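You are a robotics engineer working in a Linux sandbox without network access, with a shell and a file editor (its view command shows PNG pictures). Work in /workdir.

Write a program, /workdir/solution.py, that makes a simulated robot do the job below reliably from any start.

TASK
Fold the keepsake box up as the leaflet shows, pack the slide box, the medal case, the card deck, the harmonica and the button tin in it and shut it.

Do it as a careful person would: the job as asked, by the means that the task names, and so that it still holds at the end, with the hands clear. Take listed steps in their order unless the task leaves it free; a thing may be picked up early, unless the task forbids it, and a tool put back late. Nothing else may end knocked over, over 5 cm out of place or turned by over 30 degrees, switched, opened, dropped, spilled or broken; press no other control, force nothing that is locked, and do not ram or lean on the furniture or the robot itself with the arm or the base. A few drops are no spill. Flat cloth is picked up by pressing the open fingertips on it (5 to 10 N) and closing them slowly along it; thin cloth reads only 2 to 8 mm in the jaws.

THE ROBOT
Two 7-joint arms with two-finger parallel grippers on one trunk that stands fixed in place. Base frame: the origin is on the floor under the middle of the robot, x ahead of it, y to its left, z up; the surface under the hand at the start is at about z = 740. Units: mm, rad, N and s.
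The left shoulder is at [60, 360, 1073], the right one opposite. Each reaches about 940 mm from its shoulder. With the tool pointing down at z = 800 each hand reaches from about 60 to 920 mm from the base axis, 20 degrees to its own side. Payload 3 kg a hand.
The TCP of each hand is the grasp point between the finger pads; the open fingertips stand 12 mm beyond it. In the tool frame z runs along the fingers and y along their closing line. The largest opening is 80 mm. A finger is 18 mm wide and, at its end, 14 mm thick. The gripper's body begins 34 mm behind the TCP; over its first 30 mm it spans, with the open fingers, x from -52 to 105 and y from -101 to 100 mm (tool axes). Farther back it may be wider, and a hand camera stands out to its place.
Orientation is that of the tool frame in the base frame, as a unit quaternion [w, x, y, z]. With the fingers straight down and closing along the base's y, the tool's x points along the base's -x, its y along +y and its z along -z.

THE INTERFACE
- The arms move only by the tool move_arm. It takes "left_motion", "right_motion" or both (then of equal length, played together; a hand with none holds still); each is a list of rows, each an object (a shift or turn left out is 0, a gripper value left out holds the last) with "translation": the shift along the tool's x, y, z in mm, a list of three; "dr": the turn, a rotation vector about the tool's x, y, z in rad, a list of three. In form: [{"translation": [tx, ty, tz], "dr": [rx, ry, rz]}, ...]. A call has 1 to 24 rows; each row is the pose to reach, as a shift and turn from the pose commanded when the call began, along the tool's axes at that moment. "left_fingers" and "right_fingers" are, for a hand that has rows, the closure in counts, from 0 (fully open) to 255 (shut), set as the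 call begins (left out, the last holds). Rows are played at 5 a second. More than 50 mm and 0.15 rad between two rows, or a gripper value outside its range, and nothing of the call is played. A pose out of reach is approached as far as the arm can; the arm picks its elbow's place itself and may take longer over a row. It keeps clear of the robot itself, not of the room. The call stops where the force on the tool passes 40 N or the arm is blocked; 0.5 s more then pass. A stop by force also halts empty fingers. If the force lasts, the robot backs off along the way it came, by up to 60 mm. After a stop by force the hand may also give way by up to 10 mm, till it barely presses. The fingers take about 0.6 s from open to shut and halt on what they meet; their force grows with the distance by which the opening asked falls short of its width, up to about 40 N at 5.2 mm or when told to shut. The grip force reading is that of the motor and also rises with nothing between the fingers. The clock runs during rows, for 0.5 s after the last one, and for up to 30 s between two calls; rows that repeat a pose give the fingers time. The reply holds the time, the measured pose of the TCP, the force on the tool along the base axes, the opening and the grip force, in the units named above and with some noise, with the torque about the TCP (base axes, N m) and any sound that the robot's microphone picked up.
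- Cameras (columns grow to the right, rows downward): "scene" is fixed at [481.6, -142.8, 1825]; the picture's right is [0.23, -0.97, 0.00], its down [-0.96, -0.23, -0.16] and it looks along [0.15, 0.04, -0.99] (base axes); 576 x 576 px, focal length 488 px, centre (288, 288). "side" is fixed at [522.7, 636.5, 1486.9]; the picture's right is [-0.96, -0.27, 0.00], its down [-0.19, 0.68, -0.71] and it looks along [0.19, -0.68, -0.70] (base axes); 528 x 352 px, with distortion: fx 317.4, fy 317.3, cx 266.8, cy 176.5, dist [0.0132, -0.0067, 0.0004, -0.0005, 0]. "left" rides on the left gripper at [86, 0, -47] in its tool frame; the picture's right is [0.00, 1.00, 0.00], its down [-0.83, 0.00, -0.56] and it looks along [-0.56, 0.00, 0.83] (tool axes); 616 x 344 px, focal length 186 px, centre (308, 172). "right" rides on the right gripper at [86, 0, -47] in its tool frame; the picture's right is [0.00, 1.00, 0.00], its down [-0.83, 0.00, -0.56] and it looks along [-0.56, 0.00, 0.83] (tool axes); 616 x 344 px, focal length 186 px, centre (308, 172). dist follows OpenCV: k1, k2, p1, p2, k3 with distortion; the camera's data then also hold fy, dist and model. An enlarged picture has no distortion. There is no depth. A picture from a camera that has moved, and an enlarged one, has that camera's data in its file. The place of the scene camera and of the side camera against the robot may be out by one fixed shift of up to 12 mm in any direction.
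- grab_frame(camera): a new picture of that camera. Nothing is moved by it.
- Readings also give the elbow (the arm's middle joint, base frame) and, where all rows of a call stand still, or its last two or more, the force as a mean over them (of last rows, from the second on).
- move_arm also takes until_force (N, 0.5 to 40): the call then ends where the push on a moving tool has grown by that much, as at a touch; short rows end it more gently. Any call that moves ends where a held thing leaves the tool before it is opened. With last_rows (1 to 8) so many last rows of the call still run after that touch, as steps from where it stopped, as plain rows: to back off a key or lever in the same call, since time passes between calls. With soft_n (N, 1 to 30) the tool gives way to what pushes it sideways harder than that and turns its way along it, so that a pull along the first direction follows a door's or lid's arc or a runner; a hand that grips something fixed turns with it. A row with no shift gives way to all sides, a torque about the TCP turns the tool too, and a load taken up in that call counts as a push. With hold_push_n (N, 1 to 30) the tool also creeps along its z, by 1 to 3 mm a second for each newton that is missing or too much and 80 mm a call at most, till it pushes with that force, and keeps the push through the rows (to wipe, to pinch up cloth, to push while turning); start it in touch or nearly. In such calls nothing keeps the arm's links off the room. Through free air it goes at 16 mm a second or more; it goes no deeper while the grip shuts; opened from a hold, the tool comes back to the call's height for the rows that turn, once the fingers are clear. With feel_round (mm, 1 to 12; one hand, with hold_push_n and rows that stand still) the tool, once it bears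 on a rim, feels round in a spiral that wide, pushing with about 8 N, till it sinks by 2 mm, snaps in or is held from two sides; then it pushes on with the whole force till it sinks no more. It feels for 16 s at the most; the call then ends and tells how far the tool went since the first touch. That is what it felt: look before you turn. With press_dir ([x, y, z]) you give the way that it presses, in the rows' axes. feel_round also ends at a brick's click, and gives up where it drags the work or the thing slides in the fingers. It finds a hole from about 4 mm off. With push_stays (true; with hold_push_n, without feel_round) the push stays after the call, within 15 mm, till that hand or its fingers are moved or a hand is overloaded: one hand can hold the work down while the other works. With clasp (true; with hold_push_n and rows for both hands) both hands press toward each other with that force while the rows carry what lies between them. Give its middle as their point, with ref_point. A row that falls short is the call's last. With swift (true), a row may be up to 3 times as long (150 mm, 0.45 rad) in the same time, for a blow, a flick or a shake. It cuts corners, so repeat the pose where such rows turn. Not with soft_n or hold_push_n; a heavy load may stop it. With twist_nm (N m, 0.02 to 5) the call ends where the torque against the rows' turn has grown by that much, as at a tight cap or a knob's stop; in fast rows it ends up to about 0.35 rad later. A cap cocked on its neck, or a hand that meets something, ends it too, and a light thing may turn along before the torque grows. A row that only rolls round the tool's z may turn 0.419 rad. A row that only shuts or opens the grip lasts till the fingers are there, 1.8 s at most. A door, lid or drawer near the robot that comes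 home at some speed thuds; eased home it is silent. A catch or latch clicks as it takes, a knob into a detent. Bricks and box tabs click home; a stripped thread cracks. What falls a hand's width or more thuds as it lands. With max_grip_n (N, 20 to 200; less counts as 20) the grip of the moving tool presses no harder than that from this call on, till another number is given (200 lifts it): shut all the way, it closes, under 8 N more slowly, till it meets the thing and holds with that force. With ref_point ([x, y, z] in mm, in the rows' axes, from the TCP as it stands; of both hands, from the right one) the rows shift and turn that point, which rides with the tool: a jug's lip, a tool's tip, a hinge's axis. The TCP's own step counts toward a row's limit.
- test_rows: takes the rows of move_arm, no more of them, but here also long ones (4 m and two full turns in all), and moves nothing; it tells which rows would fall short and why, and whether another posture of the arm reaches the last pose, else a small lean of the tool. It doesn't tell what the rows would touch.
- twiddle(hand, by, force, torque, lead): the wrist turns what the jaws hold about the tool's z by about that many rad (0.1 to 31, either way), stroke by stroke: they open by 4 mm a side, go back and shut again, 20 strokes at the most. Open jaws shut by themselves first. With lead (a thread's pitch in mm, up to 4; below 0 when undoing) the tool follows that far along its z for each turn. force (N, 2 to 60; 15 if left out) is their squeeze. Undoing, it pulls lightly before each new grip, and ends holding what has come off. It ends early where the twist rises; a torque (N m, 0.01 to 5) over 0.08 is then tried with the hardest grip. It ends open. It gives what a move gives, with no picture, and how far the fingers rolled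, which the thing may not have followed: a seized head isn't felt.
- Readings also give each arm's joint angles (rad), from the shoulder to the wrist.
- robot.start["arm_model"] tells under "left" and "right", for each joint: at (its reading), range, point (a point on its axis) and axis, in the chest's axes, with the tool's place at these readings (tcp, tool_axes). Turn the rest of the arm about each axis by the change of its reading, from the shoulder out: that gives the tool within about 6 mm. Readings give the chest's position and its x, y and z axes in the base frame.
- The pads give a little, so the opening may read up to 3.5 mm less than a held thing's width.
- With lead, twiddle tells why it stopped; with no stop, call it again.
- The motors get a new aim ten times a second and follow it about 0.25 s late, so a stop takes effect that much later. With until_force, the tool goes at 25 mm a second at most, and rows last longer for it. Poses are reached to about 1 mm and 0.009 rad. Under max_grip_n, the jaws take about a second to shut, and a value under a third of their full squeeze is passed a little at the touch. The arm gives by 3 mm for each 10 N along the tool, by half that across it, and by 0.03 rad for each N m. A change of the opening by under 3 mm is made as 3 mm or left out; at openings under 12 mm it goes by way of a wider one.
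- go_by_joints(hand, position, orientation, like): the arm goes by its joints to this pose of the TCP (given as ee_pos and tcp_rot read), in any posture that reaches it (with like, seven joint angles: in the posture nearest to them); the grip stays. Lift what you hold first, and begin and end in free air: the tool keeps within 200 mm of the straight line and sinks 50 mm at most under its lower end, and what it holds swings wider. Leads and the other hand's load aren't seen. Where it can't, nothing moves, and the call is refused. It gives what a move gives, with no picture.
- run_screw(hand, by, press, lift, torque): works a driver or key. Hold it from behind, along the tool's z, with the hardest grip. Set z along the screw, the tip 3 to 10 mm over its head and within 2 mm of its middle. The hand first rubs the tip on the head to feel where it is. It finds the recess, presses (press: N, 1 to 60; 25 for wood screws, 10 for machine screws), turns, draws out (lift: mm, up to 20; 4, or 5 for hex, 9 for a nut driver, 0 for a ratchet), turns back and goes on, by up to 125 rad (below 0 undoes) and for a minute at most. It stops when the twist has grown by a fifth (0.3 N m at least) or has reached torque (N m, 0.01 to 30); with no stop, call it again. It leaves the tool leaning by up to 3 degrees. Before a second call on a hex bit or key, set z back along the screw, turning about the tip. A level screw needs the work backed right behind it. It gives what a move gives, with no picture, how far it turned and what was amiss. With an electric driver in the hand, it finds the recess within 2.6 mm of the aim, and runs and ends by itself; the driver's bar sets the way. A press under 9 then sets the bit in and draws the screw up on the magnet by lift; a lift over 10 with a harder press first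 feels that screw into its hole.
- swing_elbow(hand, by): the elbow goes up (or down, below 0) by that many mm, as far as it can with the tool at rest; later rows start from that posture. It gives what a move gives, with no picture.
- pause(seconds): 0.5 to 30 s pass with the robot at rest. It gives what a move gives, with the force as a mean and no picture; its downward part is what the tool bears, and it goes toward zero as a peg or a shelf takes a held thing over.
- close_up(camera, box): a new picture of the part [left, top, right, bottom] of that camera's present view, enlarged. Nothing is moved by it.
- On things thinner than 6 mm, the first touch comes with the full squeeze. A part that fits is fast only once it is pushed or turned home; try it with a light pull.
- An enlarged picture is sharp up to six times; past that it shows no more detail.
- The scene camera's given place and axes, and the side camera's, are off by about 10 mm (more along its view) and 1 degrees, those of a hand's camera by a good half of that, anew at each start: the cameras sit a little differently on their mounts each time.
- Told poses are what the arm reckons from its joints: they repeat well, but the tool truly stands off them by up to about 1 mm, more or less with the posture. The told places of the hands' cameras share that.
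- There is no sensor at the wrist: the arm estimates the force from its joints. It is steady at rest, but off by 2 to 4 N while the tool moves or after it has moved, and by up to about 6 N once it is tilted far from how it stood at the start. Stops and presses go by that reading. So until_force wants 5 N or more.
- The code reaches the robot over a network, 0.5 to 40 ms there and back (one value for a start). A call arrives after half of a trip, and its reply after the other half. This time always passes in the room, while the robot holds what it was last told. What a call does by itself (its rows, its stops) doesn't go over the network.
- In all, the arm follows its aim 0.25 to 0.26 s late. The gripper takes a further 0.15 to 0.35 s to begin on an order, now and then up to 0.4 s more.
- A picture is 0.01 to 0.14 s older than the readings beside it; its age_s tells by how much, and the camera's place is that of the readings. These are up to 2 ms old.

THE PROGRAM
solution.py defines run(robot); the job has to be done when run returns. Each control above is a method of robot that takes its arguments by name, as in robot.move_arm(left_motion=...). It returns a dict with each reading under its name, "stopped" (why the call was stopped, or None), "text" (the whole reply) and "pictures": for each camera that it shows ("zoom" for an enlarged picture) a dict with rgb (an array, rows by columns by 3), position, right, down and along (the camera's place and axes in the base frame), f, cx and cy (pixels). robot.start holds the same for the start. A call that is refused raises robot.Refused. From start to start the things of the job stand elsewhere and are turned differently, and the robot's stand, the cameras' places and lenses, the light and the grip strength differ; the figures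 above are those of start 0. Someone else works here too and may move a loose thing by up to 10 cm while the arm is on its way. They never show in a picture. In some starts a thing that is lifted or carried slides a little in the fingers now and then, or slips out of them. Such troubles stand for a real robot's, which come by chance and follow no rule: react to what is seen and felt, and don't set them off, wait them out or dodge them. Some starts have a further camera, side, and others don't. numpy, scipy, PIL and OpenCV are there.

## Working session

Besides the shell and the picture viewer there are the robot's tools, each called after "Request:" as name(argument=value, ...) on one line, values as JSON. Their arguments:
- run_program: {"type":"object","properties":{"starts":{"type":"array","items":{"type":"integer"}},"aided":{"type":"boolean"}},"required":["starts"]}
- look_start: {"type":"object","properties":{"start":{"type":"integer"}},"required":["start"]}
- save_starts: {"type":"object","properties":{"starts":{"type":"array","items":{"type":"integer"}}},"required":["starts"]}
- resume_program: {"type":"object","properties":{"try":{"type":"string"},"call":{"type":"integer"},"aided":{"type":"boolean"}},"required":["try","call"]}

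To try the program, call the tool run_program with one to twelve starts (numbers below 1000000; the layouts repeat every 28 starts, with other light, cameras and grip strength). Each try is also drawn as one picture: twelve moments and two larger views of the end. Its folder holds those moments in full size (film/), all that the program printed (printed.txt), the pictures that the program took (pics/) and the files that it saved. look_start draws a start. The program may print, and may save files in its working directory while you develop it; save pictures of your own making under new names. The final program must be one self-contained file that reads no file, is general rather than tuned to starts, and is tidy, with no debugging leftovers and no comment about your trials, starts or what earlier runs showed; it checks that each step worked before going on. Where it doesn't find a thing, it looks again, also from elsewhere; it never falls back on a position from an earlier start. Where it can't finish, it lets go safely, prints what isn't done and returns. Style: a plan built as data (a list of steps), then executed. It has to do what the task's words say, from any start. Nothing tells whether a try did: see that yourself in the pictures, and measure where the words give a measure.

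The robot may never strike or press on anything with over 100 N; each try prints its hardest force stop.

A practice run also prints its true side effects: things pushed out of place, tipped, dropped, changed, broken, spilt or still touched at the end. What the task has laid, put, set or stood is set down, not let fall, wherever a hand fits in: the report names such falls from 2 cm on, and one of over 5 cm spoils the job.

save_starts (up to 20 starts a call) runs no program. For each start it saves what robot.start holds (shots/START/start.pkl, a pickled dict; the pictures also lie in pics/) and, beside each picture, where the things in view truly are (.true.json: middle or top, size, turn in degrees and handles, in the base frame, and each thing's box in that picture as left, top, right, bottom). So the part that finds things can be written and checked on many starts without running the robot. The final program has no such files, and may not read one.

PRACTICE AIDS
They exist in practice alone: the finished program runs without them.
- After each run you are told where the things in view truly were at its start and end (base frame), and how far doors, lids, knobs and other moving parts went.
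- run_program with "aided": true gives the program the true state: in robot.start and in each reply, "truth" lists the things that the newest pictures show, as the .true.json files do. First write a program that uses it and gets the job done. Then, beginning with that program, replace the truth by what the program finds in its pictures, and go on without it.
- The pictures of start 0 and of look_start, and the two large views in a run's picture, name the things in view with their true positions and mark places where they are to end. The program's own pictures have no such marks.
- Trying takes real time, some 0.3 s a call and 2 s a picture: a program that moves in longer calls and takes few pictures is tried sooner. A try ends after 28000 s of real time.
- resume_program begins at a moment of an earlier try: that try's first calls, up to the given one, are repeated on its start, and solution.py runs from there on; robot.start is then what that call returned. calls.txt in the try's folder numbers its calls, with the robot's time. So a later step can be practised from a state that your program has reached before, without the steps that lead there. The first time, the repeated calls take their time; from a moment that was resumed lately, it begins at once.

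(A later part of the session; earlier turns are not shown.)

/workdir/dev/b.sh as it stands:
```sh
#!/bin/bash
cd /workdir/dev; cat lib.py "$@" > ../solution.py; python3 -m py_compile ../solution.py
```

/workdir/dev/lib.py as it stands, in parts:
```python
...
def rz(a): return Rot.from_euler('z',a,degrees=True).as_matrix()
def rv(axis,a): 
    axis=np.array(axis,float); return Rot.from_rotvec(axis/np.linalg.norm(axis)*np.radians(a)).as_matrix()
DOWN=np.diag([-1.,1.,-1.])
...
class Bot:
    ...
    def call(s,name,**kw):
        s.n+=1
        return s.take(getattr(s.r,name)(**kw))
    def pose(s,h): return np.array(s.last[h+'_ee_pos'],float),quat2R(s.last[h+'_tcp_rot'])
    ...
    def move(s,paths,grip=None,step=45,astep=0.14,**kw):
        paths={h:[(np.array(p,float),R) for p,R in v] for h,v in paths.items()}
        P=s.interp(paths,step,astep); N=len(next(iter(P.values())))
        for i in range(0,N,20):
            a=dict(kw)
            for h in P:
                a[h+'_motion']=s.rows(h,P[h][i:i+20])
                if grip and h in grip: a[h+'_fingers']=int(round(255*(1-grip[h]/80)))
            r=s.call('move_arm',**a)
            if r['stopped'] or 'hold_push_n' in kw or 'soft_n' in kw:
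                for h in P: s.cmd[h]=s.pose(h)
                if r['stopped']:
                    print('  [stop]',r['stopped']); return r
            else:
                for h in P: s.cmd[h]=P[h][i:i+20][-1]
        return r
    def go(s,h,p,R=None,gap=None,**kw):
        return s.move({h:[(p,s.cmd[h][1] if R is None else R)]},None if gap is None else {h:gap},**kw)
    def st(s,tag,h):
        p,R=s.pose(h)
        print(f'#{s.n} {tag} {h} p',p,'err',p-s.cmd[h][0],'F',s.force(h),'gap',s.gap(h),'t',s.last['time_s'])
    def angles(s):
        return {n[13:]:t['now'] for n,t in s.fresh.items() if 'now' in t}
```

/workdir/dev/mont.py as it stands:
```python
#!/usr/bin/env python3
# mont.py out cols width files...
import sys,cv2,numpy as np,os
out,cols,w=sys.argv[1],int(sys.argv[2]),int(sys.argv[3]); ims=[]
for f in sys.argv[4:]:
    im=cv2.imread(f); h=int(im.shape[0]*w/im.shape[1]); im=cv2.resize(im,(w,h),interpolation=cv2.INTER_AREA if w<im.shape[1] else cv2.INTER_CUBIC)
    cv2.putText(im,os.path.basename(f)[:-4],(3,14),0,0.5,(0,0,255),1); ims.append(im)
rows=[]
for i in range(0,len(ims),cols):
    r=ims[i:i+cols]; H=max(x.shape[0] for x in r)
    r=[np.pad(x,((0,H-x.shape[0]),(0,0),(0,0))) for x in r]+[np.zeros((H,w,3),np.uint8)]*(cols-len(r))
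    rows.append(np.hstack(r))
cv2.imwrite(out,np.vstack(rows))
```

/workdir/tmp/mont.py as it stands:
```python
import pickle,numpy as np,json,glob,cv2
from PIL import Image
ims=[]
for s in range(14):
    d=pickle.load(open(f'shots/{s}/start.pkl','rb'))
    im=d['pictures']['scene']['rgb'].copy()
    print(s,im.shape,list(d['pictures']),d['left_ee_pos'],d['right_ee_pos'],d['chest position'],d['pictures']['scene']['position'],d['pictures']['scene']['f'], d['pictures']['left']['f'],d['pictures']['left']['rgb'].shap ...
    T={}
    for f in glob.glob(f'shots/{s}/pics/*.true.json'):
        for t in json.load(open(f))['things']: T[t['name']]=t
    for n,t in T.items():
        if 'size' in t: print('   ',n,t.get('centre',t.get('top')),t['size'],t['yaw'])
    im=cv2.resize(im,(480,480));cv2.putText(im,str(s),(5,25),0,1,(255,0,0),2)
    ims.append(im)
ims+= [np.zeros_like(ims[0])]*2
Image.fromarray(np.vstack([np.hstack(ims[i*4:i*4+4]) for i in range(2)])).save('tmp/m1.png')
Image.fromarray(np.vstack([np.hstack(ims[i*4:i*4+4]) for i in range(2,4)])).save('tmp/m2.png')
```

View /workdir/tmp/m.png

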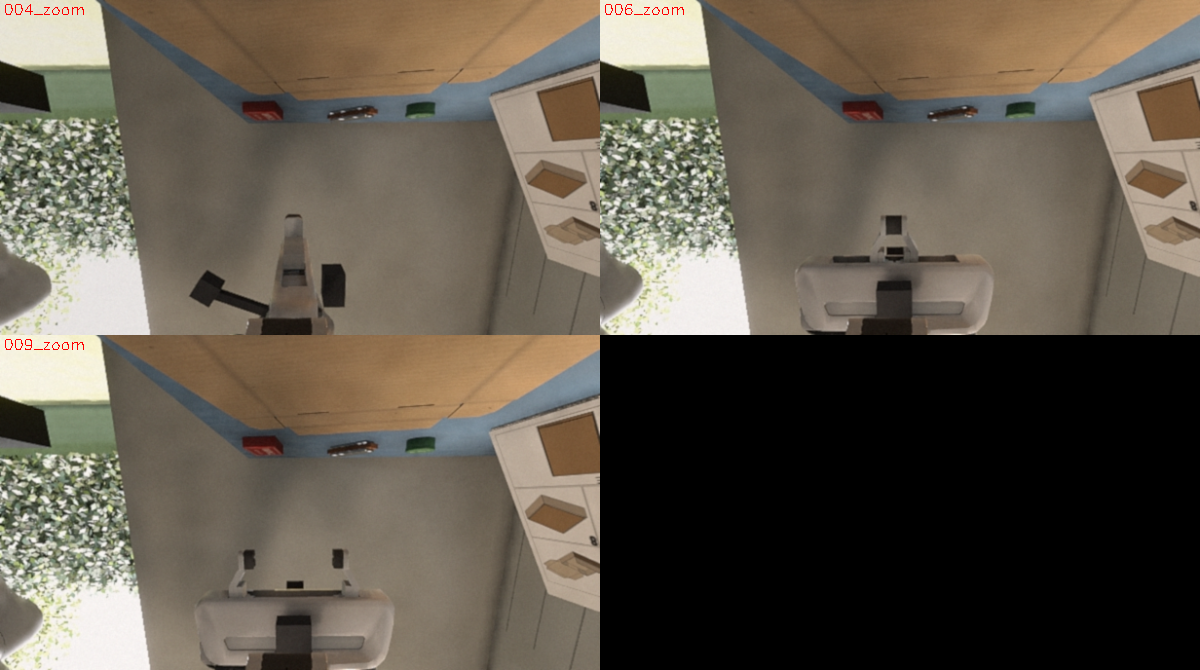

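```bash
cd /workdir; cat >> dev/lib.py <<'EOF'
class Box:
    def __init__(s,b):
        t=b.truth['keepsake box']; s.c=np.array([t['centre'][0],t['centre'][1],740.]); s.yaw=t['yaw']; s.R=rz(s.yaw)
    def P(s,x,y,z): return s.c+s.R@np.array([x,y,z],float)
    def loc(s,p): return s.R.T@(np.array(p)-s.c)
    def O(s,a): return s.R@rz(a)@DOWN
def tcp(tip,R): return np.array(tip,float)-12*R[:,2]
def snap(b,cam='side',box=None):
    r=b.call('grab_frame',camera=cam) if box is None else b.call('close_up',camera=cam,box=box)
    t=b.fresh.get('keepsake box',{})
    print(f'#{b.n} snap',t.get('centre'),t.get('yaw'),t.get('tilt'),{k:v for k,v in b.angles().items() if abs(v)>0.4})
    return r
def zoom(b,cam,p,half):
    c=b.r.start['pictures'][cam]; d=np.array(p)-c['position']; z=d@c['along']
    u=c['cx']+c['f']*(d@c['right'])/z; v=c['cy']+c['f']*(d@c['down'])/z; H,W=c['rgb'].shape[:2]
    w=half*c['f']/z; h=w*H/W
    return snap(b,cam,[int(max(0,u-w)),int(max(0,v-h)),int(min(W,u+w)),int(min(H,v+h))])
EOF
cat > dev/e2.py <<'EOF'
def run(robot):
    b=Bot(robot); B=Box(b); O=B.O(0)
    b.move({'left':[(B.P(-70,60,150),O)],'right':[(B.P(170,-60,150),O)]},{'left':80,'right':0})
    b.st('a','left');b.st('a','right')
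    b.move({'left':[(B.P(-70,40,25),O)],'right':[(B.P(170,-40,25),O)]})
    b.st('a','left');b.st('a','right')
    r=b.go('left',B.P(-70,40,18),hold_push_n=20,push_stays=True);print(r['text'])
    r=b.move({'left':[b.cmd['left']]*8},hold_push_n=20,push_stays=True);b.st('hold','left')
    r=b.go('right',B.P(170,-40,5),until_force=5);b.st('touch','right')
    z=b.pose('right')[0][2]-740
    for zz in (15,14,13,12.5,12,11.5,11):
        b.go('right',B.P(170,-40,zz));b.st(zz,'right')
    for x in (170,165,163,162,161,160,159):
        b.go('right',B.P(x,-40,13));b.st(x,'right')
    zoom(b,'side',B.P(100,0,20),150)
    for a in (5,10,20,30,45,60):
        r_=57.5-9
        b.go('right',B.P(101.6+9+r_*np.cos(np.radians(a)),-40,13+r_*np.sin(np.radians(a))));b.st(a,'right');b.st(a,'left')
        if a in (10,30,60): zoom(b,'side',B.P(100,0,20),150)
EOF
dev/b.sh e2.py
```

```text
(no output)
```

Request:
run_program(starts=[0], aided=true)

```text
start 0: the program ran to its end; ended at 23 s after 29 calls; force stops 0; side effects: none; picture: runs/005_start0/film.png
truly, at the start (base frame, mm): keepsake box middle [678.0, -171.0, 741.0], turned 12.0 degrees; slide box middle [614.0, 346.0, 750.0], turned 165.0 degrees; keepsake box inside top [678.0, -169.0, 743.0], turned 12.0 degrees; medal case middle [750.0, 326.0, 750.0], turned -110.0 degrees; card deck middle [568.0, -459.0, 749.0], turned -84.0 degrees; harmonica middle [729.0, -497.0, 749.0], turned 48.0 degrees; button tin middle [844.0, -459.0, 750.0], turned 35.0 degrees; keepsake box left lid wing middle [510.0, 63.0, 741.0], turned to 0.0 degrees (shut 90.0, open 0.0); keepsake box lid middle [626.0, 83.0, 741.0], turned to 0.0 degrees (shut 90.0, open 0.0); keepsake box left back ear middle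 [527.0, -68.0, 741.0], turned to 0.0 degrees (shut 90.0, open 0.0); keepsake box back wall middle [652.0, -41.0, 741.0], turned to -0.0 degrees (shut 90.0, open 0.0); keepsake box lid flap middle [601.0, 203.0, 741.0], turned to 0.0 degrees (shut 90.0, open 0.0); keepsake box right lid wing middle [740.0, 110.0, 741.0], turned to 0.0 degrees (shut 90.0, open 0.0); keepsake box left front ear middle [581.0, -326.0, 741.0], turned to -0.0 degrees (shut 90.0, open 0.0); keepsake box left side middle [554.0, -197.0, 741.0], turned to 0.0 degrees (shut 90.0, open 0.0); keepsake box right back ear middle [776.0, -16.0, 741.0], turned to 0.0 degrees (shut 90.0, open 0.0)
truly, at the end (base frame, mm): keepsake box middle [678.0, -171.0, 741.0], turned 12.0 degrees; slide box middle [614.0, 346.0, 750.0], turned 165.0 degrees; keepsake box inside top [678.0, -169.0, 743.0], turned 12.0 degrees; medal case middle [750.0, 326.0, 750.0], turned -110.0 degrees; card deck middle [568.0, -459.0, 749.0], turned -84.0 degrees; harmonica middle [729.0, -497.0, 749.0], turned 48.0 degrees; button tin middle [844.0, -459.0, 750.0], turned 35.0 degrees; keepsake box left back ear middle [527.0, -68.0, 741.0], turned to 0.0 degrees (shut 90.0, open 0.0); keepsake box left side middle [554.0, -197.0, 741.0], turned to 0.0 degrees (shut 90.0, open 0.0); keepsake box back wall middle [652.0, -41.0, 741.0], turned to -0.0 degrees (shut 90.0, open 0.0); keepsake box right side middle [803.0, -145.0, 741.0], turned to 0.0 degrees (shut 90.0, open 0.0); keepsake box right front ear middle [830.0, -275.0, 741.0], turned to -0.0 degrees (shut 90.0, open 0.0); keepsake box front wall middle [705.0, -300.0, 741.0], turned to -0.0 degrees (shut 90.0, open 0.0); keepsake box left lid wing middle [510.0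, 63.0, 741.0], turned to 0.0 degrees (shut 90.0, open 0.0); keepsake box wall top middle [711.0, -329.0, 741.0], turned to -0.0 degrees (shut 90.0, open 0.0); keepsake box lid middle [626.0, 83.0, 741.0], turned to 0.0 degrees (shut 90.0, open 0.0)
truly, parts that move: keepsake box left lid wing turns from 90 (shut) to 0 (open) degrees: 0 at the start, 0 to 0 on the way, 0 at the end; keepsake box lid turns from 90 (shut) to 0 (open) degrees: 0 at the start, 0 to 0 on the way, 0 at the end; keepsake box left back ear turns from 90 (shut) to 0 (open) degrees: 0 at the start, 0 to 0 on the way, 0 at the end; keepsake box back wall turns from 90 (shut) to 0 (open) degrees: -0 at the start, -0 to -0 on the way, -0 at the end; keepsake box lid flap turns from 90 (shut) to 0 (open) degrees: 0 at the start, 0 to 0 on the way, 0 at the end; keepsake box right lid wing turns from 90 (shut) to 0 (open) degrees: 0 at the start, 0 to 0 on the way, 0 at the end; keepsake box left front ear turns from 90 (shut) to 0 (open) degrees: -0 at the start, -0 to -0 on the way, -0 at the end; keepsake box left side turns from 90 (shut) to 0 (open) degrees: 0 at the start, 0 to 0 on the way, 0 at the end
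.3  0.2] gap 0.0 t 10.4
#8 13 right p [ 838.8 -198.   845. ] err [-13.8 -23.2  92. ] F [-0.7  0.   0.5] gap 0.0 t 11.1
#9 12.5 right p [ 838.9 -198.   843.9] err [-13.7 -23.2  91.4] F [-1.5  0.  -0.6] gap 0.0 t 11.8
#10 12 right p [ 838.9 -197.9  843.9] err [-13.7 -23.1  91.9] F [-1.5 -0.1 -0.6] gap 0.0 t 12.5
#11 11.5 right p [ 838.9 -197.9  842.7] err [-13.7 -23.1  91.2] F [-1.3  0.   0.1] gap 0.0 t 13.2
#12 11 right p [ 838.9 -197.9  842.8] err [-13.7 -23.1  91.8] F [-1.3 -0.1  0. ] gap 0.0 t 13.9
#13 170 right p [ 838.9 -198.   845.3] err [-13.7 -23.2  92.3] F [-0.9  0.  -0.3] gap 0.0 t 14.6
#14 165 right p [ 834.  -198.7  844.6] err [-13.7 -22.9  91.6] F [-0.9 -0.3  0. ] gap 0.0 t 15.3
#15 163 right p [ 832.3 -199.2  844.7] err [-13.5 -23.   91.7] F [-0.8 -0.2  0.1] gap 0.0 t 16.0
#16 162 right p [ 831.3 -199.3  844.7] err [-13.5 -22.9  91.7] F [-1.  -0.3  0.9] gap 0.0 t 16.7
#17 161 right p [ 830.2 -199.7  844.4] err [-13.6 -23.   91.4] F [ 0.2 -0.2  0.2] gap 0.0 t 17.4
#18 160 right p [ 829.2 -200.   844.5] err [-13.6 -23.1  91.5] F [0.  0.3 1. ] gap 0.0 t 18.1
#19 159 right p [ 828.5 -200.5  844.9] err [-13.3 -23.4  91.9] F [-1.1 -0.2  0.2] gap 0.0 t 18.9
#20 snap [678.0, -171.0, 741.0] 12.0 0 {}
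#21 5 right p [ 828.6 -200.4  849.3] err [-13.2 -23.3  92.1] F [-1.1 -0.9 -0.7] gap 0.0 t 19.6
#21 5 left p [ 591.3 -114.8  818.8] err [ -0.2   0.5 -15. ] F [ 1.6 -0.3  1.7] gap 80.0 t 19.6
#22 10 right p [ 827.2 -200.5  853.4] err [-14.  -23.3  92. ] F [-0.1 -0.6  0.1] gap 0.0 t 20.3
#22 10 left p [ 591.3 -114.8  818.8] err [ -0.2   0.5 -15. ] F [ 1.7 -0.2  1.8] gap 80.0 t 20.3
#23 snap [678.0, -171.0, 741.0] 12.0 0 {}
#24 20 right p [ 825.8 -200.2  861.3] err [-13.3 -22.5  91.7] F [-0.3  0.1  0.3] gap 0.0 t 21.0
#24 20 left p [ 591.4 -114.7  818.8] err [ -0.1   0.6 -15. ] F [ 1.7 -0.2  1.8] gap 80.0 t 21.0
#25 30 right p [ 821.8 -201.2  868.9] err [-13.8 -22.8  91.6] F [-0.9 -0.8  0.2] gap 0.0 t 21.9
#25 30 left p [ 591.3 -114.9  818.9] err [ -0.2   0.4 -14.9] F [ 1.6 -0.6  1.8] gap 80.0 t 21.9
#26 snap [678.0, -171.0, 741.0] 12.0 0 {}
#27 45 right p [ 814.3 -202.6  879. ] err [-13.7 -22.6  91.7] F [-0.5  0.  -0.1] gap 0.0 t 22.6
#27 45 left p [ 591.4 -114.6  818.7] err [ -0.1   0.7 -15.1] F [ 1.7 -0.4  1.7] gap 80.0 t 22.6
#28 60 right p [ 804.5 -205.1  886.6] err [-13.7 -23.   91.6] F [-2.2 -0.7  1.1] gap 0.0 t 23.5
#28 60 left p [ 591.2 -115.1  818.9] err [ -0.3   0.2 -14.9] F [ 1.9 -0.6  0.5] gap 80.0 t 23.5
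#29 snap [678.0, -171.0, 741.0] 12.0 0 {}
```

```bash
cd /workdir; head -c 3500 runs/005_start0/printed.txt
```

```text
#1 a left p [ 591.1 -113.9  897.6] err [-6.  13.   7.6] F [ 0.3  0.2 -0.5] gap 80.0 t 2.8
#1 a right p [ 840.3 -204.4  898. ] err [-16.5 -10.1   8. ] F [-1.7 -0.3  0.5] gap 0.0 t 2.8
#2 a left p [ 591.3 -115.5  888.7] err [ -9.9  30.9 123.7] F [ 0.7 -0.6 -1.4] gap 80.0 t 4.8
#2 a right p [ 839.2 -198.   856.4] err [-13.4 -23.2  91.4] F [-1.6 -0.3  1.1] gap 0.0 t 4.8
time_s: 5.5
left_ee_pos: [591.4, -115.5, 875.8]
left_tcp_rot: [0.001, -0.096, 0.995, -0.001]
left_contact_force: [-0.3, -0.2, 0.8]
left_still pressing with: 20
left_wrist_torque: [-0.08, -0.28, 0.09]
left_finger_gap: 80.0
left_finger_force: 0.1
left_joint angles: [0.634, 0.73, 0.12, 1.51, -0.103, 0.906, 0.979]
left_elbow: [273.0, 191.0, 1253.9]
right_ee_pos: [839.1, -197.5, 856.7]
right_tcp_rot: [-0.001, -0.101, 0.995, 0.0]
right_contact_force: [-1.3, -0.4, 0.8]
right_wrist_torque: [0.12, -0.05, -0.11]
right_finger_gap: 0.0
right_finger_force: 31.1
right_joint angles: [-0.159, 1.326, 0.935, 0.766, -0.929, 1.346, 0.248]
right_elbow: [384.9, -345.1, 1102.1]
left joints allow a turn about the tool's z of: [5.061, -1.396]
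chest position: [0.1, 0.0, 1073.1]
chest axes: [[1.0, 0.0, 0.0001], [0.0, 1.0, 0.0], [-0.0001, 0.0, 1.0]]
#4 hold left p [ 591.5 -115.3  833.8] err [0. 0. 0.] F [0.7 0.3 0.1] gap 80.0 t 7.7
#5 touch right p [ 839.1 -197.6  836.6] err [-13.5 -22.8  91.6] F [-1.  -0.1  1.1] gap 0.0 t 9.0
#6 15 right p [ 838.5 -198.1  846.8] err [-14.1 -23.3  91.8] F [-0.3 -0.7  0.3] gap 0.0 t 9.7
#7 14 right p [ 838.8 -197.9  846. ] err [-13.8 -23.1  92. ] F [-0.8 -0.3  0.2] gap 0.0 t 10.4
#8 13 right p [ 838.8 -198.   845. ] err [-13.8 -23.2  92. ] F [-0.7  0.   0.5] gap 0.0 t 11.1
#9 12.5 right p [ 838.9 -198.   843.9] err [-13.7 -23.2  91.4] F [-1.5  0.  -0.6] gap 0.0 t 11.8
#10 12 right p [ 838.9 -197.9  843.9] err [-13.7 -23.1  91.9] F [-1.5 -0.1 -0.6] gap 0.0 t 12.5
#11 11.5 right p [ 838.9 -197.9  842.7] err [-13.7 -23.1  91.2] F [-1.3  0.   0.1] gap 0.0 t 13.2
#12 11 right p [ 838.9 -197.9  842.8] err [-13.7 -23.1  91.8] F [-1.3 -0.1  0. ] gap 0.0 t 13.9
#13 170 right p [ 838.9 -198.   845.3] err [-13.7 -23.2  92.3] F [-0.9  0.  -0.3] gap 0.0 t 14.6
#14 165 right p [ 834.  -198.7  844.6] err [-13.7 -22.9  91.6] F [-0.9 -0.3  0. ] gap 0.0 t 15.3
#15 163 right p [ 832.3 -199.2  844.7] err [-13.5 -23.   91.7] F [-0.8 -0.2  0.1] gap 0.0 t 16.0
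#16 162 right p [ 831.3 -199.3  844.7] err [-13.5 -22.9  91.7] F [-1.  -0.3  0.9] gap 0.0 t 16.7
#17 161 right p [ 830.2 -199.7  844.4] err [-13.6 -23.   91.4] F [ 0.2 -0.2  0.2] gap 0.0 t 17.4
#18 160 right p [ 829.2 -200.   844.5] err [-13.6 -23.1  91.5] F [0.  0.3 1. ] gap 0.0 t 18.1
#19 159 right p [ 828.5 -200.5  844.9] err [-13.3 -23.4  91.9] F [-1.1 -0.2  0.2] gap 0.0 t 18.9
#20 snap [678.0, -171.0, 741.0] 12.0 0 {}
#21 5 right p [ 828.6 -200.4  849.3] err [-13.2 -23.3  92.1] F [-1.1 -0.9 -0.7] gap 0.0 t 19.6
#21 5 left p [ 591.3 -114.8  818.8] err [ -0.2   0.5 -15. ] F [ 1.6 -0.3  1.7] gap 80.0 t 19.6
#22 10 right p [ 827.2 -200.5  853.4] err [-14.  -23.3  92. ] F [-0.1 -0.6  0.1] gap 0.0 t 20.3
#22 10 left p [ 591.3 -114.8  818.8] err [ -0.2   0.5 -15. ] F [ 1.7 -0.2  1.8] gap 80.0 t 20.3
#23 snap [678.0, -171.0, 741.0] 12.0 0 {}
#24 20 right p [ 825.8 -200.2  861.3] err [-13.3 -22.5  91.7] F [-0.3  0.1  0.3] gap 0.0 t 21.0
#24 20 left p [ 591.4 -114.7  818.8] err [ -0.1   0.6 -15. ] F [ 1.7 -0.2  1.8] gap 80.0 t 21.0
#25 30 right p [ 821.8 -201.2  868.9] err [-13.8 -22.8  91.6] F [-0.9 -0.8  0.2] gap 0.0 t 21.9
#25 30 left p [
```

View /workdir/runs/005_start0/film/11_23s.png

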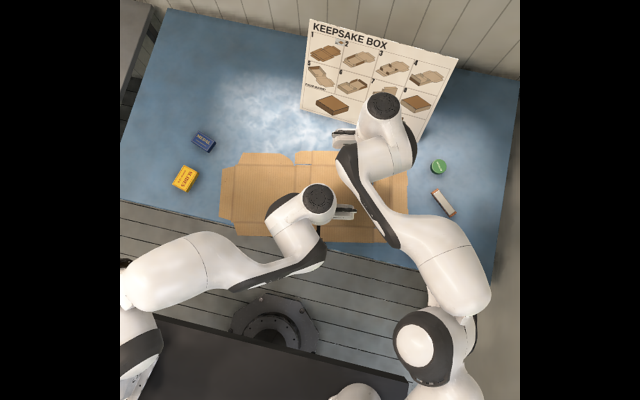

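```bash
cd /workdir; cat > tmp/rect.py <<'EOF'
import pickle,numpy as np,json,glob,cv2
from PIL import Image
def rect(c,x0,x1,y0,y1,res,z=740):
    xs=np.arange(x1,x0,-res);ys=np.arange(y1,y0,-res)
    X,Y=np.meshgrid(xs,ys,indexing='ij')
    d=np.stack([X,Y,np.full_like(X,z)],-1)-c['position']
    w=d@c['along'];u=c['cx']+c['f']*(d@c['right'])/w;v=c['cy']+c['f']*(d@c['down'])/w
    return cv2.remap(c['rgb'],(u-.5).astype('f4'),(v-.5).astype('f4'),cv2.INTER_LINEAR)
ims=[]
for s in range(14):
    d=pickle.load(open(f'shots/{s}/start.pkl','rb'))
    im=rect(d['pictures']['scene'],300.,1300.,-800.,800.,3.2)
    for x in range(400,1300,100): cv2.line(im,(0,int((1300-x)/3.2)),(499,int((1300-x)/3.2)),(255,255,0) if x%500==0 else (90,90,90),1)
    for y in range(-600,700,200): cv2.line(im,(int((800-y)/3.2),0),(int((800-y)/3.2),400),(255,255,0) if y==0 else (90,90,90),1)
    cv2.putText(im,str(s),(5,25),0,1,(255,0,0),2)
    ims.append(im)
ims+= [np.zeros_like(ims[0])]*2
Image.fromarray(np.vstack([np.hstack(ims[i*4:i*4+4]) for i in range(4)])).save('tmp/m1.png')
EOF
python3 tmp/rect.py
```

```text
(no output)
```

View /workdir/tmp/m1.png

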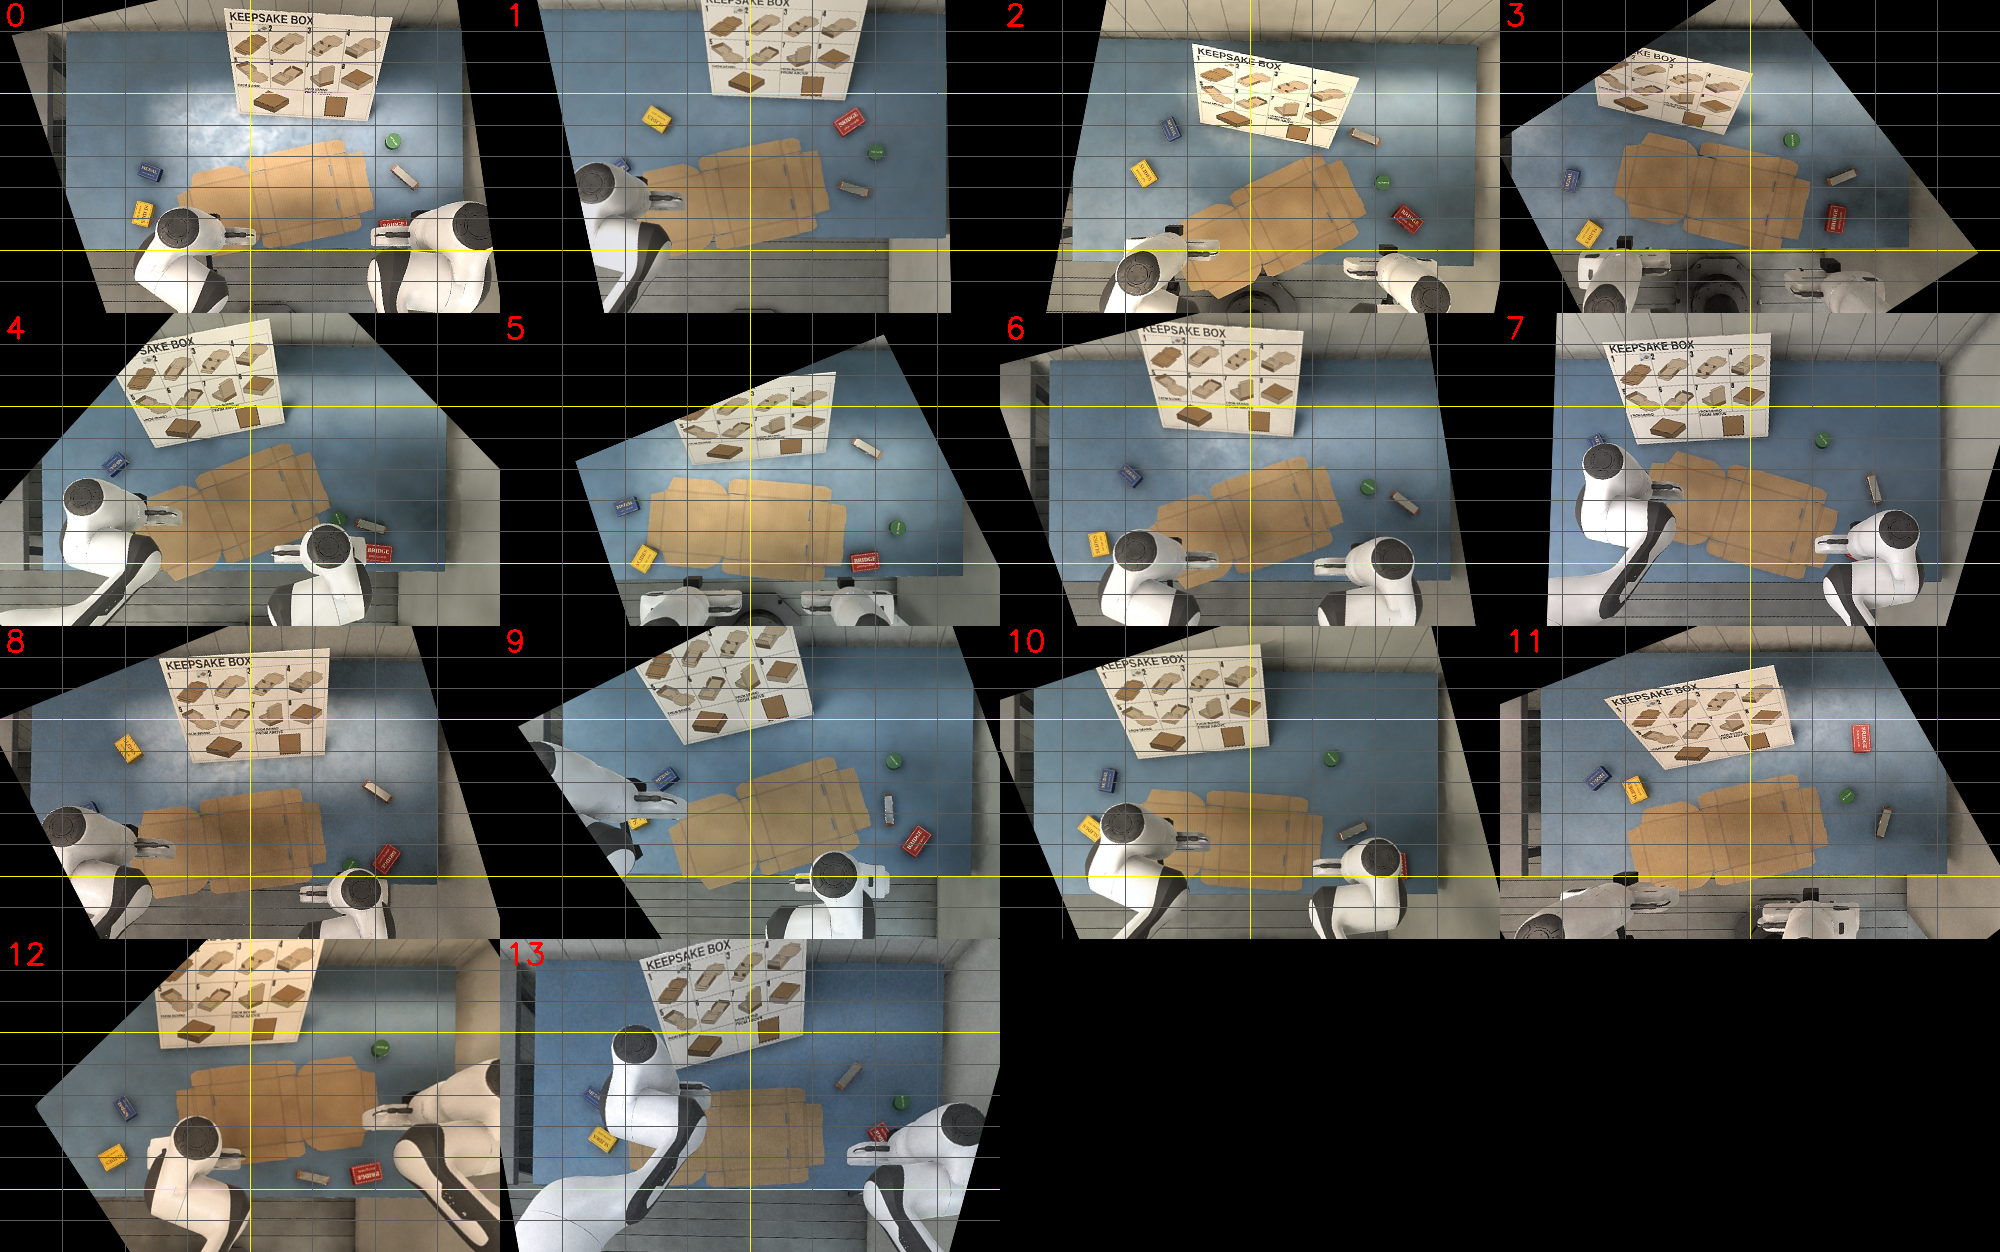

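```bash
cd /workdir; cat >> dev/lib.py <<'EOF'
def ang(b):
    t=b.fresh.get('keepsake box',{})
    return f"{t.get('centre')} {t.get('yaw')} {t.get('tilt')} "+' '.join(f"{k.replace('left ','L').replace('right ','R').replace(' ','')}={v:.0f}" for k,v in b.angles().items() if abs(v)>0.4)
EOF
python3 - <<'EOF'
s=open('/workdir/dev/lib.py').read()
s=s.replace("""                for h in P: s.cmd[h]=P[h][i:i+20][-1]
""","""                for h in P:
                    s.cmd[h]=P[h][i:i+20][-1]
                    if np.linalg.norm(s.cmd[h][0]-s.pose(h)[0])>9:
                        print('  [short]',h,s.pose(h)[0]-s.cmd[h][0],[k+':'+str(v) for k,v in r.items() if k not in s.r.start and 'allow' not in k]); s.cmd[h]=s.pose(h)
""")
open('/workdir/dev/lib.py','w').write(s)
EOF
cat > dev/e2.py <<'EOF'
def run(robot):
    b=Bot(robot); B=Box(b); O=B.O(0)
    OL=B.R@rv([1,0,0],-20)@rz(-90)@DOWN
    b.move({'left':[(B.P(-20,100,120),OL)],'right':[(B.P(-170,-60,120),O)]},{'left':80,'right':0})
    b.st('a','left');b.st('a','right')
    b.move({'left':[(B.P(-20,60,25),OL)],'right':[(B.P(-170,-60,25),O)]})
    b.st('a','left');b.st('a','right')
    r=b.move({'left':[b.cmd['left']]*8},hold_push_n=20,push_stays=True);b.st('hold','left')
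    for zz in (15,13,12,11,10):
        b.go('right',B.P(-170,-60,zz));b.st(zz,'right')
    for x in (170,164,162,161,160):
        b.go('right',B.P(-x,-60,13));b.st(x,'right')
    zoom(b,'side',B.P(-100,0,20),150)
    for a in (5,10,20,30,45,60):
        r_=58.5-9
        b.go('right',B.P(-(101.6+9+r_*np.cos(np.radians(a))),-60,13+r_*np.sin(np.radians(a))));b.st(a,'right');print(ang(b))
        if a in (10,30,60): zoom(b,'side',B.P(-100,0,20),150)
    b.st(a,'left')
EOF
dev/b.sh e2.py
```

```text
(no output)
```

Request:
run_program(starts=[0], aided=true)

```text
start 0: the program ran to its end; ended at 18 s after 23 calls; force stops 0; side effects: keep box is still touched; picture: runs/006_start0/film.png
truly, at the start (base frame, mm): keepsake box middle [678.0, -171.0, 741.0], turned 12.0 degrees; slide box middle [614.0, 346.0, 750.0], turned 165.0 degrees; keepsake box inside top [678.0, -169.0, 743.0], turned 12.0 degrees; medal case middle [750.0, 326.0, 750.0], turned -110.0 degrees; card deck middle [568.0, -459.0, 749.0], turned -84.0 degrees; harmonica middle [729.0, -497.0, 749.0], turned 48.0 degrees; button tin middle [844.0, -459.0, 750.0], turned 35.0 degrees; keepsake box left lid wing middle [510.0, 63.0, 741.0], turned to 0.0 degrees (shut 90.0, open 0.0); keepsake box lid middle [626.0, 83.0, 741.0], turned to 0.0 degrees (shut 90.0, open 0.0); keepsake box left back ear middle [527.0, -68.0, 741.0], turned to 0.0 degrees (shut 90.0, open 0.0); keepsake box back wall middle [652.0, -41.0, 741.0], turned to -0.0 degrees (shut 90.0, open 0.0); keepsake box lid flap middle [601.0, 203.0, 741.0], turned to 0.0 degrees (shut 90.0, open 0.0); keepsake box right lid wing middle [740.0, 110.0, 741.0], turned to 0.0 degrees (shut 90.0, open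 0.0); keepsake box left front ear middle [581.0, -326.0, 741.0], turned to -0.0 degrees (shut 90.0, open 0.0); keepsake box left side middle [554.0, -197.0, 741.0], turned to 0.0 degrees (shut 90.0, open 0.0); keepsake box right back ear middle [776.0, -16.0, 741.0], turned to 0.0 degrees (shut 90.0, open 0.0)
truly, at the end (base frame, mm): keepsake box middle [682.0, -175.0, 741.0], turned 12.0 degrees; slide box middle [614.0, 346.0, 750.0], turned 165.0 degrees; keepsake box inside top [681.0, -173.0, 743.0], turned 12.0 degrees; medal case middle [750.0, 326.0, 750.0], turned -110.0 degrees; card deck middle [568.0, -459.0, 749.0], turned -84.0 degrees; harmonica middle [729.0, -497.0, 749.0], turned 48.0 degrees; button tin middle [844.0, -459.0, 750.0], turned 35.0 degrees; keepsake box back wall middle [655.0, -45.0, 742.0], turned to 0.0 degrees (shut 90.0, open 0.0); keepsake box left side middle [557.0, -201.0, 742.0], turned to 0.0 degrees (shut 90.0, open 0.0); keepsake box left front ear middle [585.0, -331.0, 742.0], turned to 0.0 degrees (shut 90.0, open 0.0); keepsake box left back ear middle [530.0, -72.0, 742.0], turned to 0.0 degrees (shut 90.0, open 0.0); keepsake box right side middle [806.0, -149.0, 742.0], turned to 0.0 degrees (shut 90.0, open 0.0); keepsake box right back ear middle [779.0, -20.0, 742.0], turned to 0.0 degrees (shut 90.0, open 0.0); keepsake box front wall middle [709.0, -304.0, 742.0], turned to 0.0 degrees (shut 90.0, open 0.0); keepsake box wall top middle [715.0, -333.0, 742.0], turned to -0.0 degrees (shut 90.0, open 0.0); keepsake box inner wall middle [721.0, -360.0, 742.0], turned to -0.0 degrees (shut 90.0, open 0.0)
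truly, parts that move: keepsake box left lid wing turns from 90 (shut) to 0 (open) degrees: 0 at the start, 0 to 0 on the way, 0 at the end; keepsake box lid turns from 90 (shut) to 0 (open) degrees: 0 at the start, 0 to 0 on the way, -0 at the end; keepsake box left back ear turns from 90 (shut) to 0 (open) degrees: 0 at the start, 0 to 0 on the way, 0 at the end; keepsake box back wall turns from 90 (shut) to 0 (open) degrees: -0 at the start, -0 to -0 on the way, 0 at the end; keepsake box lid flap turns from 90 (shut) to 0 (open) degrees: 0 at the start, 0 to 0 on the way, 0 at the end; keepsake box right lid wing turns from 90 (shut) to 0 (open) degrees: 0 at the start, 0 to 0 on the way, 0 at the end; keepsake box left front ear turns from 90 (shut) to 0 (open) degrees: -0 at the start, -0 to -0 on the way, 0 at the end; keepsake box left side turns from 90 (shut) to 0 (open) degrees: 0 at the start, 0 to 0 on the way, 0 at the end
#1 a left p [638.1 -77.2 860.3] err [0.5 0.1 0.3] F [-0.4  0.5 -0.7] gap 80.0 t 2.8
#1 a right p [ 524.  -264.8  859.8] err [-0.2  0.2 -0.2] F [-1.8 -1.2  1.2] gap 0.0 t 2.8
#2 a left p [ 645.6 -116.8  765. ] err [-0.4 -0.3  0. ] F [ 1.3 -1.3 -0.8] gap 80.0 t 4.0
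#2 a right p [ 523.9 -265.6  764.6] err [-0.3 -0.6 -0.4] F [-1.7  0.7  0.6] gap 0.0 t 4.0
#3 hold left p [ 649.2 -122.4  757.4] err [0. 0. 0.] F [-5.1  5.6 19. ] gap 80.0 t 6.1
#4 15 right p [ 523.7 -264.4  755.6] err [-0.5  0.6  0.6] F [-1.  -0.1  0.3] gap 0.0 t 6.8
#5 13 right p [ 524.2 -265.1  753.4] err [ 0.  -0.1  0.4] F [-1.5 -0.3  0. ] gap 0.0 t 7.5
#6 12 right p [ 523.6 -264.9  752.6] err [-0.6  0.1  0.6] F [-0.5 -0.3  0.9] gap 0.0 t 8.2
#7 11 right p [ 523.8 -264.7  751.6] err [-0.4  0.3  0.6] F [-1.3 -0.5  1.3] gap 0.0 t 9.0
#8 10 right p [ 523.7 -264.7  751.5] err [-0.5  0.3  1.5] F [-0.1 -1.   2.7] gap 0.0 t 9.7
#9 170 right p [ 523.4 -265.3  752.7] err [-0.8 -0.3 -0.3] F [-1.3  0.2  0. ] gap 0.0 t 10.4
#10 164 right p [ 529.8 -263.2  753.5] err [-0.3  0.6  0.5] F [-1.9  0.5  1.1] gap 0.0 t 11.2
#11 162 right p [ 531.6 -263.6  752.6] err [-0.4 -0.2 -0.4] F [-2.4 -0.2  0.1] gap 0.0 t 11.9
#12 161 right p [ 532.7 -263.   753.2] err [-0.3  0.2  0.2] F [-1.4 -0.4  0.1] gap 0.0 t 12.7
#13 160 right p [ 533.2 -262.7  753.4] err [-0.8  0.3  0.4] F [-1.7 -0.3 -0.1] gap 0.0 t 13.4
#14 snap [682.0, -175.0, 741.0] 12.0 0 {}
#15 5 right p [ 534.  -263.3  757.5] err [-0.1 -0.4  0.2] F [-2.   0.2 -0.7] gap 0.0 t 14.1
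[682.0, -175.0, 741.0] 12.0 0 
#16 10 right p [ 534.  -262.9  761.3] err [-0.6 -0.1 -0.3] F [-1.  -0.8 -0.2] gap 0.0 t 14.8
[682.0, -175.0, 741.0] 12.0 0 
#17 snap [682.0, -175.0, 741.0] 12.0 0 {}
#18 20 right p [ 535.9 -262.1  770.1] err [-0.9  0.3  0.2] F [-0.4 -0.2 -0.1] gap 0.0 t 15.5
[682.0, -175.0, 741.0] 12.0 0 
#19 30 right p [ 539.9 -261.5  778.1] err [-0.5  0.1  0.4] F [-2.1 -0.2  0.8] gap 0.0 t 16.2
[682.0, -175.0, 741.0] 12.0 0 
#20 snap [682.0, -175.0, 741.0] 12.0 0 {}
#21 45 right p [ 547.8 -259.9  788. ] err [-0.3  0.1 -0. ] F [-1.3 -0.3  0.6] gap 0.0 t 17.0
[682.0, -175.0, 741.0] 12.0 0 
#22 60 right p [ 557.6 -257.9  796.2] err [-0.5 -0.1  0.3] F [-2.1 -0.3  0.5] gap 0.0 t 17.7
[682.0, -175.0, 741.0] 12.0 0 
#23 snap [682.0, -175.0, 741.0] 12.0 0 {}
#23 60 left p [ 649.7 -122.9  757.3] err [ 0.5 -0.5 -0.1] F [-3.2  3.3 17.9] gap 80.0 t 17.7
```

```bash
cd /workdir; cat > dev/last.sh <<'EOF'
#!/bin/bash
ls -d /workdir/runs/* | sort | tail -${1:-1} | head -1
EOF
chmod +x dev/last.sh; d=$(dev/last.sh); head -c 1200 $d/printed.txt; dev/mont.py tmp/m.png 2 528 $d/pics/*zoom.png
```

```text
#1 a left p [638.1 -77.2 860.3] err [0.5 0.1 0.3] F [-0.4  0.5 -0.7] gap 80.0 t 2.8
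#1 a right p [ 524.  -264.8  859.8] err [-0.2  0.2 -0.2] F [-1.8 -1.2  1.2] gap 0.0 t 2.8
#2 a left p [ 645.6 -116.8  765. ] err [-0.4 -0.3  0. ] F [ 1.3 -1.3 -0.8] gap 80.0 t 4.0
#2 a right p [ 523.9 -265.6  764.6] err [-0.3 -0.6 -0.4] F [-1.7  0.7  0.6] gap 0.0 t 4.0
#3 hold left p [ 649.2 -122.4  757.4] err [0. 0. 0.] F [-5.1  5.6 19. ] gap 80.0 t 6.1
#4 15 right p [ 523.7 -264.4  755.6] err [-0.5  0.6  0.6] F [-1.  -0.1  0.3] gap 0.0 t 6.8
#5 13 right p [ 524.2 -265.1  753.4] err [ 0.  -0.1  0.4] F [-1.5 -0.3  0. ] gap 0.0 t 7.5
#6 12 right p [ 523.6 -264.9  752.6] err [-0.6  0.1  0.6] F [-0.5 -0.3  0.9] gap 0.0 t 8.2
#7 11 right p [ 523.8 -264.7  751.6] err [-0.4  0.3  0.6] F [-1.3 -0.5  1.3] gap 0.0 t 9.0
#8 10 right p [ 523.7 -264.7  751.5] err [-0.5  0.3  1.5] F [-0.1 -1.   2.7] gap 0.0 t 9.7
#9 170 right p [ 523.4 -265.3  752.7] err [-0.8 -0.3 -0.3] F [-1.3  0.2  0. ] gap 0.0 t 10.4
#10 164 right p [ 529.8 -263.2  753.5] err [-0.3  0.6  0.5] F [-1.9  0.5  1.1] gap 0.0 t 11.2
#11 162 right p [ 531.6 -263.6  752.6] err [-0.4 -0.2 -0.4] F [-2.4 -0.2  0.1] gap 0.0 t 11.9
#12 161 right p [ 532.7
```

View /workdir/tmp/m.png

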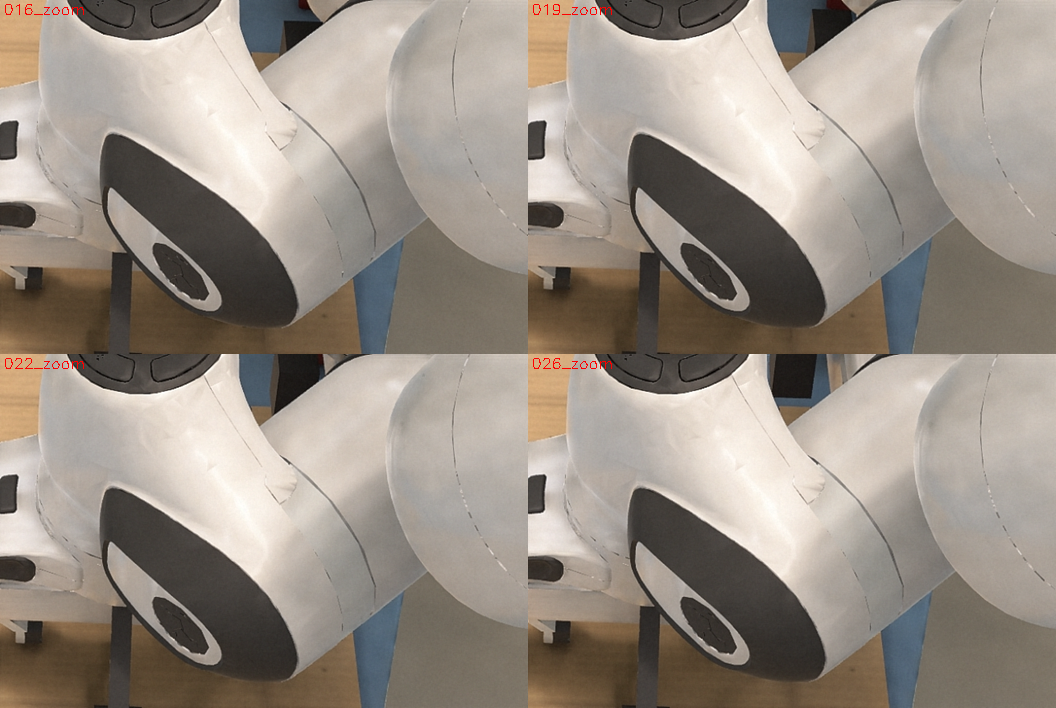

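```bash
cd /workdir; cat > dev/e2.py <<'EOF'
def run(robot):
    b=Bot(robot); B=Box(b); O=B.O(0)
    OL=B.R@rv([1,0,0],-20)@rz(-90)@DOWN
    b.move({'left':[(B.P(-20,100,120),OL)],'right':[(B.P(-170,-60,120),O)]},{'left':80,'right':0})
    b.move({'left':[(B.P(-20,60,25),OL)],'right':[(B.P(-170,-60,25),O)]})
    b.go('left',B.P(-20,60,11));b.st('hold','left')
    b.go('right',B.P(-170,-60,12.5))
    snap(b,'right')
    for x in (164,162,161,160,159):
        b.go('right',B.P(-x,-60,12.5));b.st(x,'right')
    snap(b,'right')
    for a in (3,6,10,20,30,45,60):
        r_=58-9
        b.go('right',B.P(-(101.6+9+r_*np.cos(np.radians(a))),-60,12.5+r_*np.sin(np.radians(a))));b.st(a,'right');print(ang(b))
        if a in (10,60): snap(b,'right')
    b.st(a,'left')
EOF
dev/b.sh e2.py
```

```text
(no output)
```

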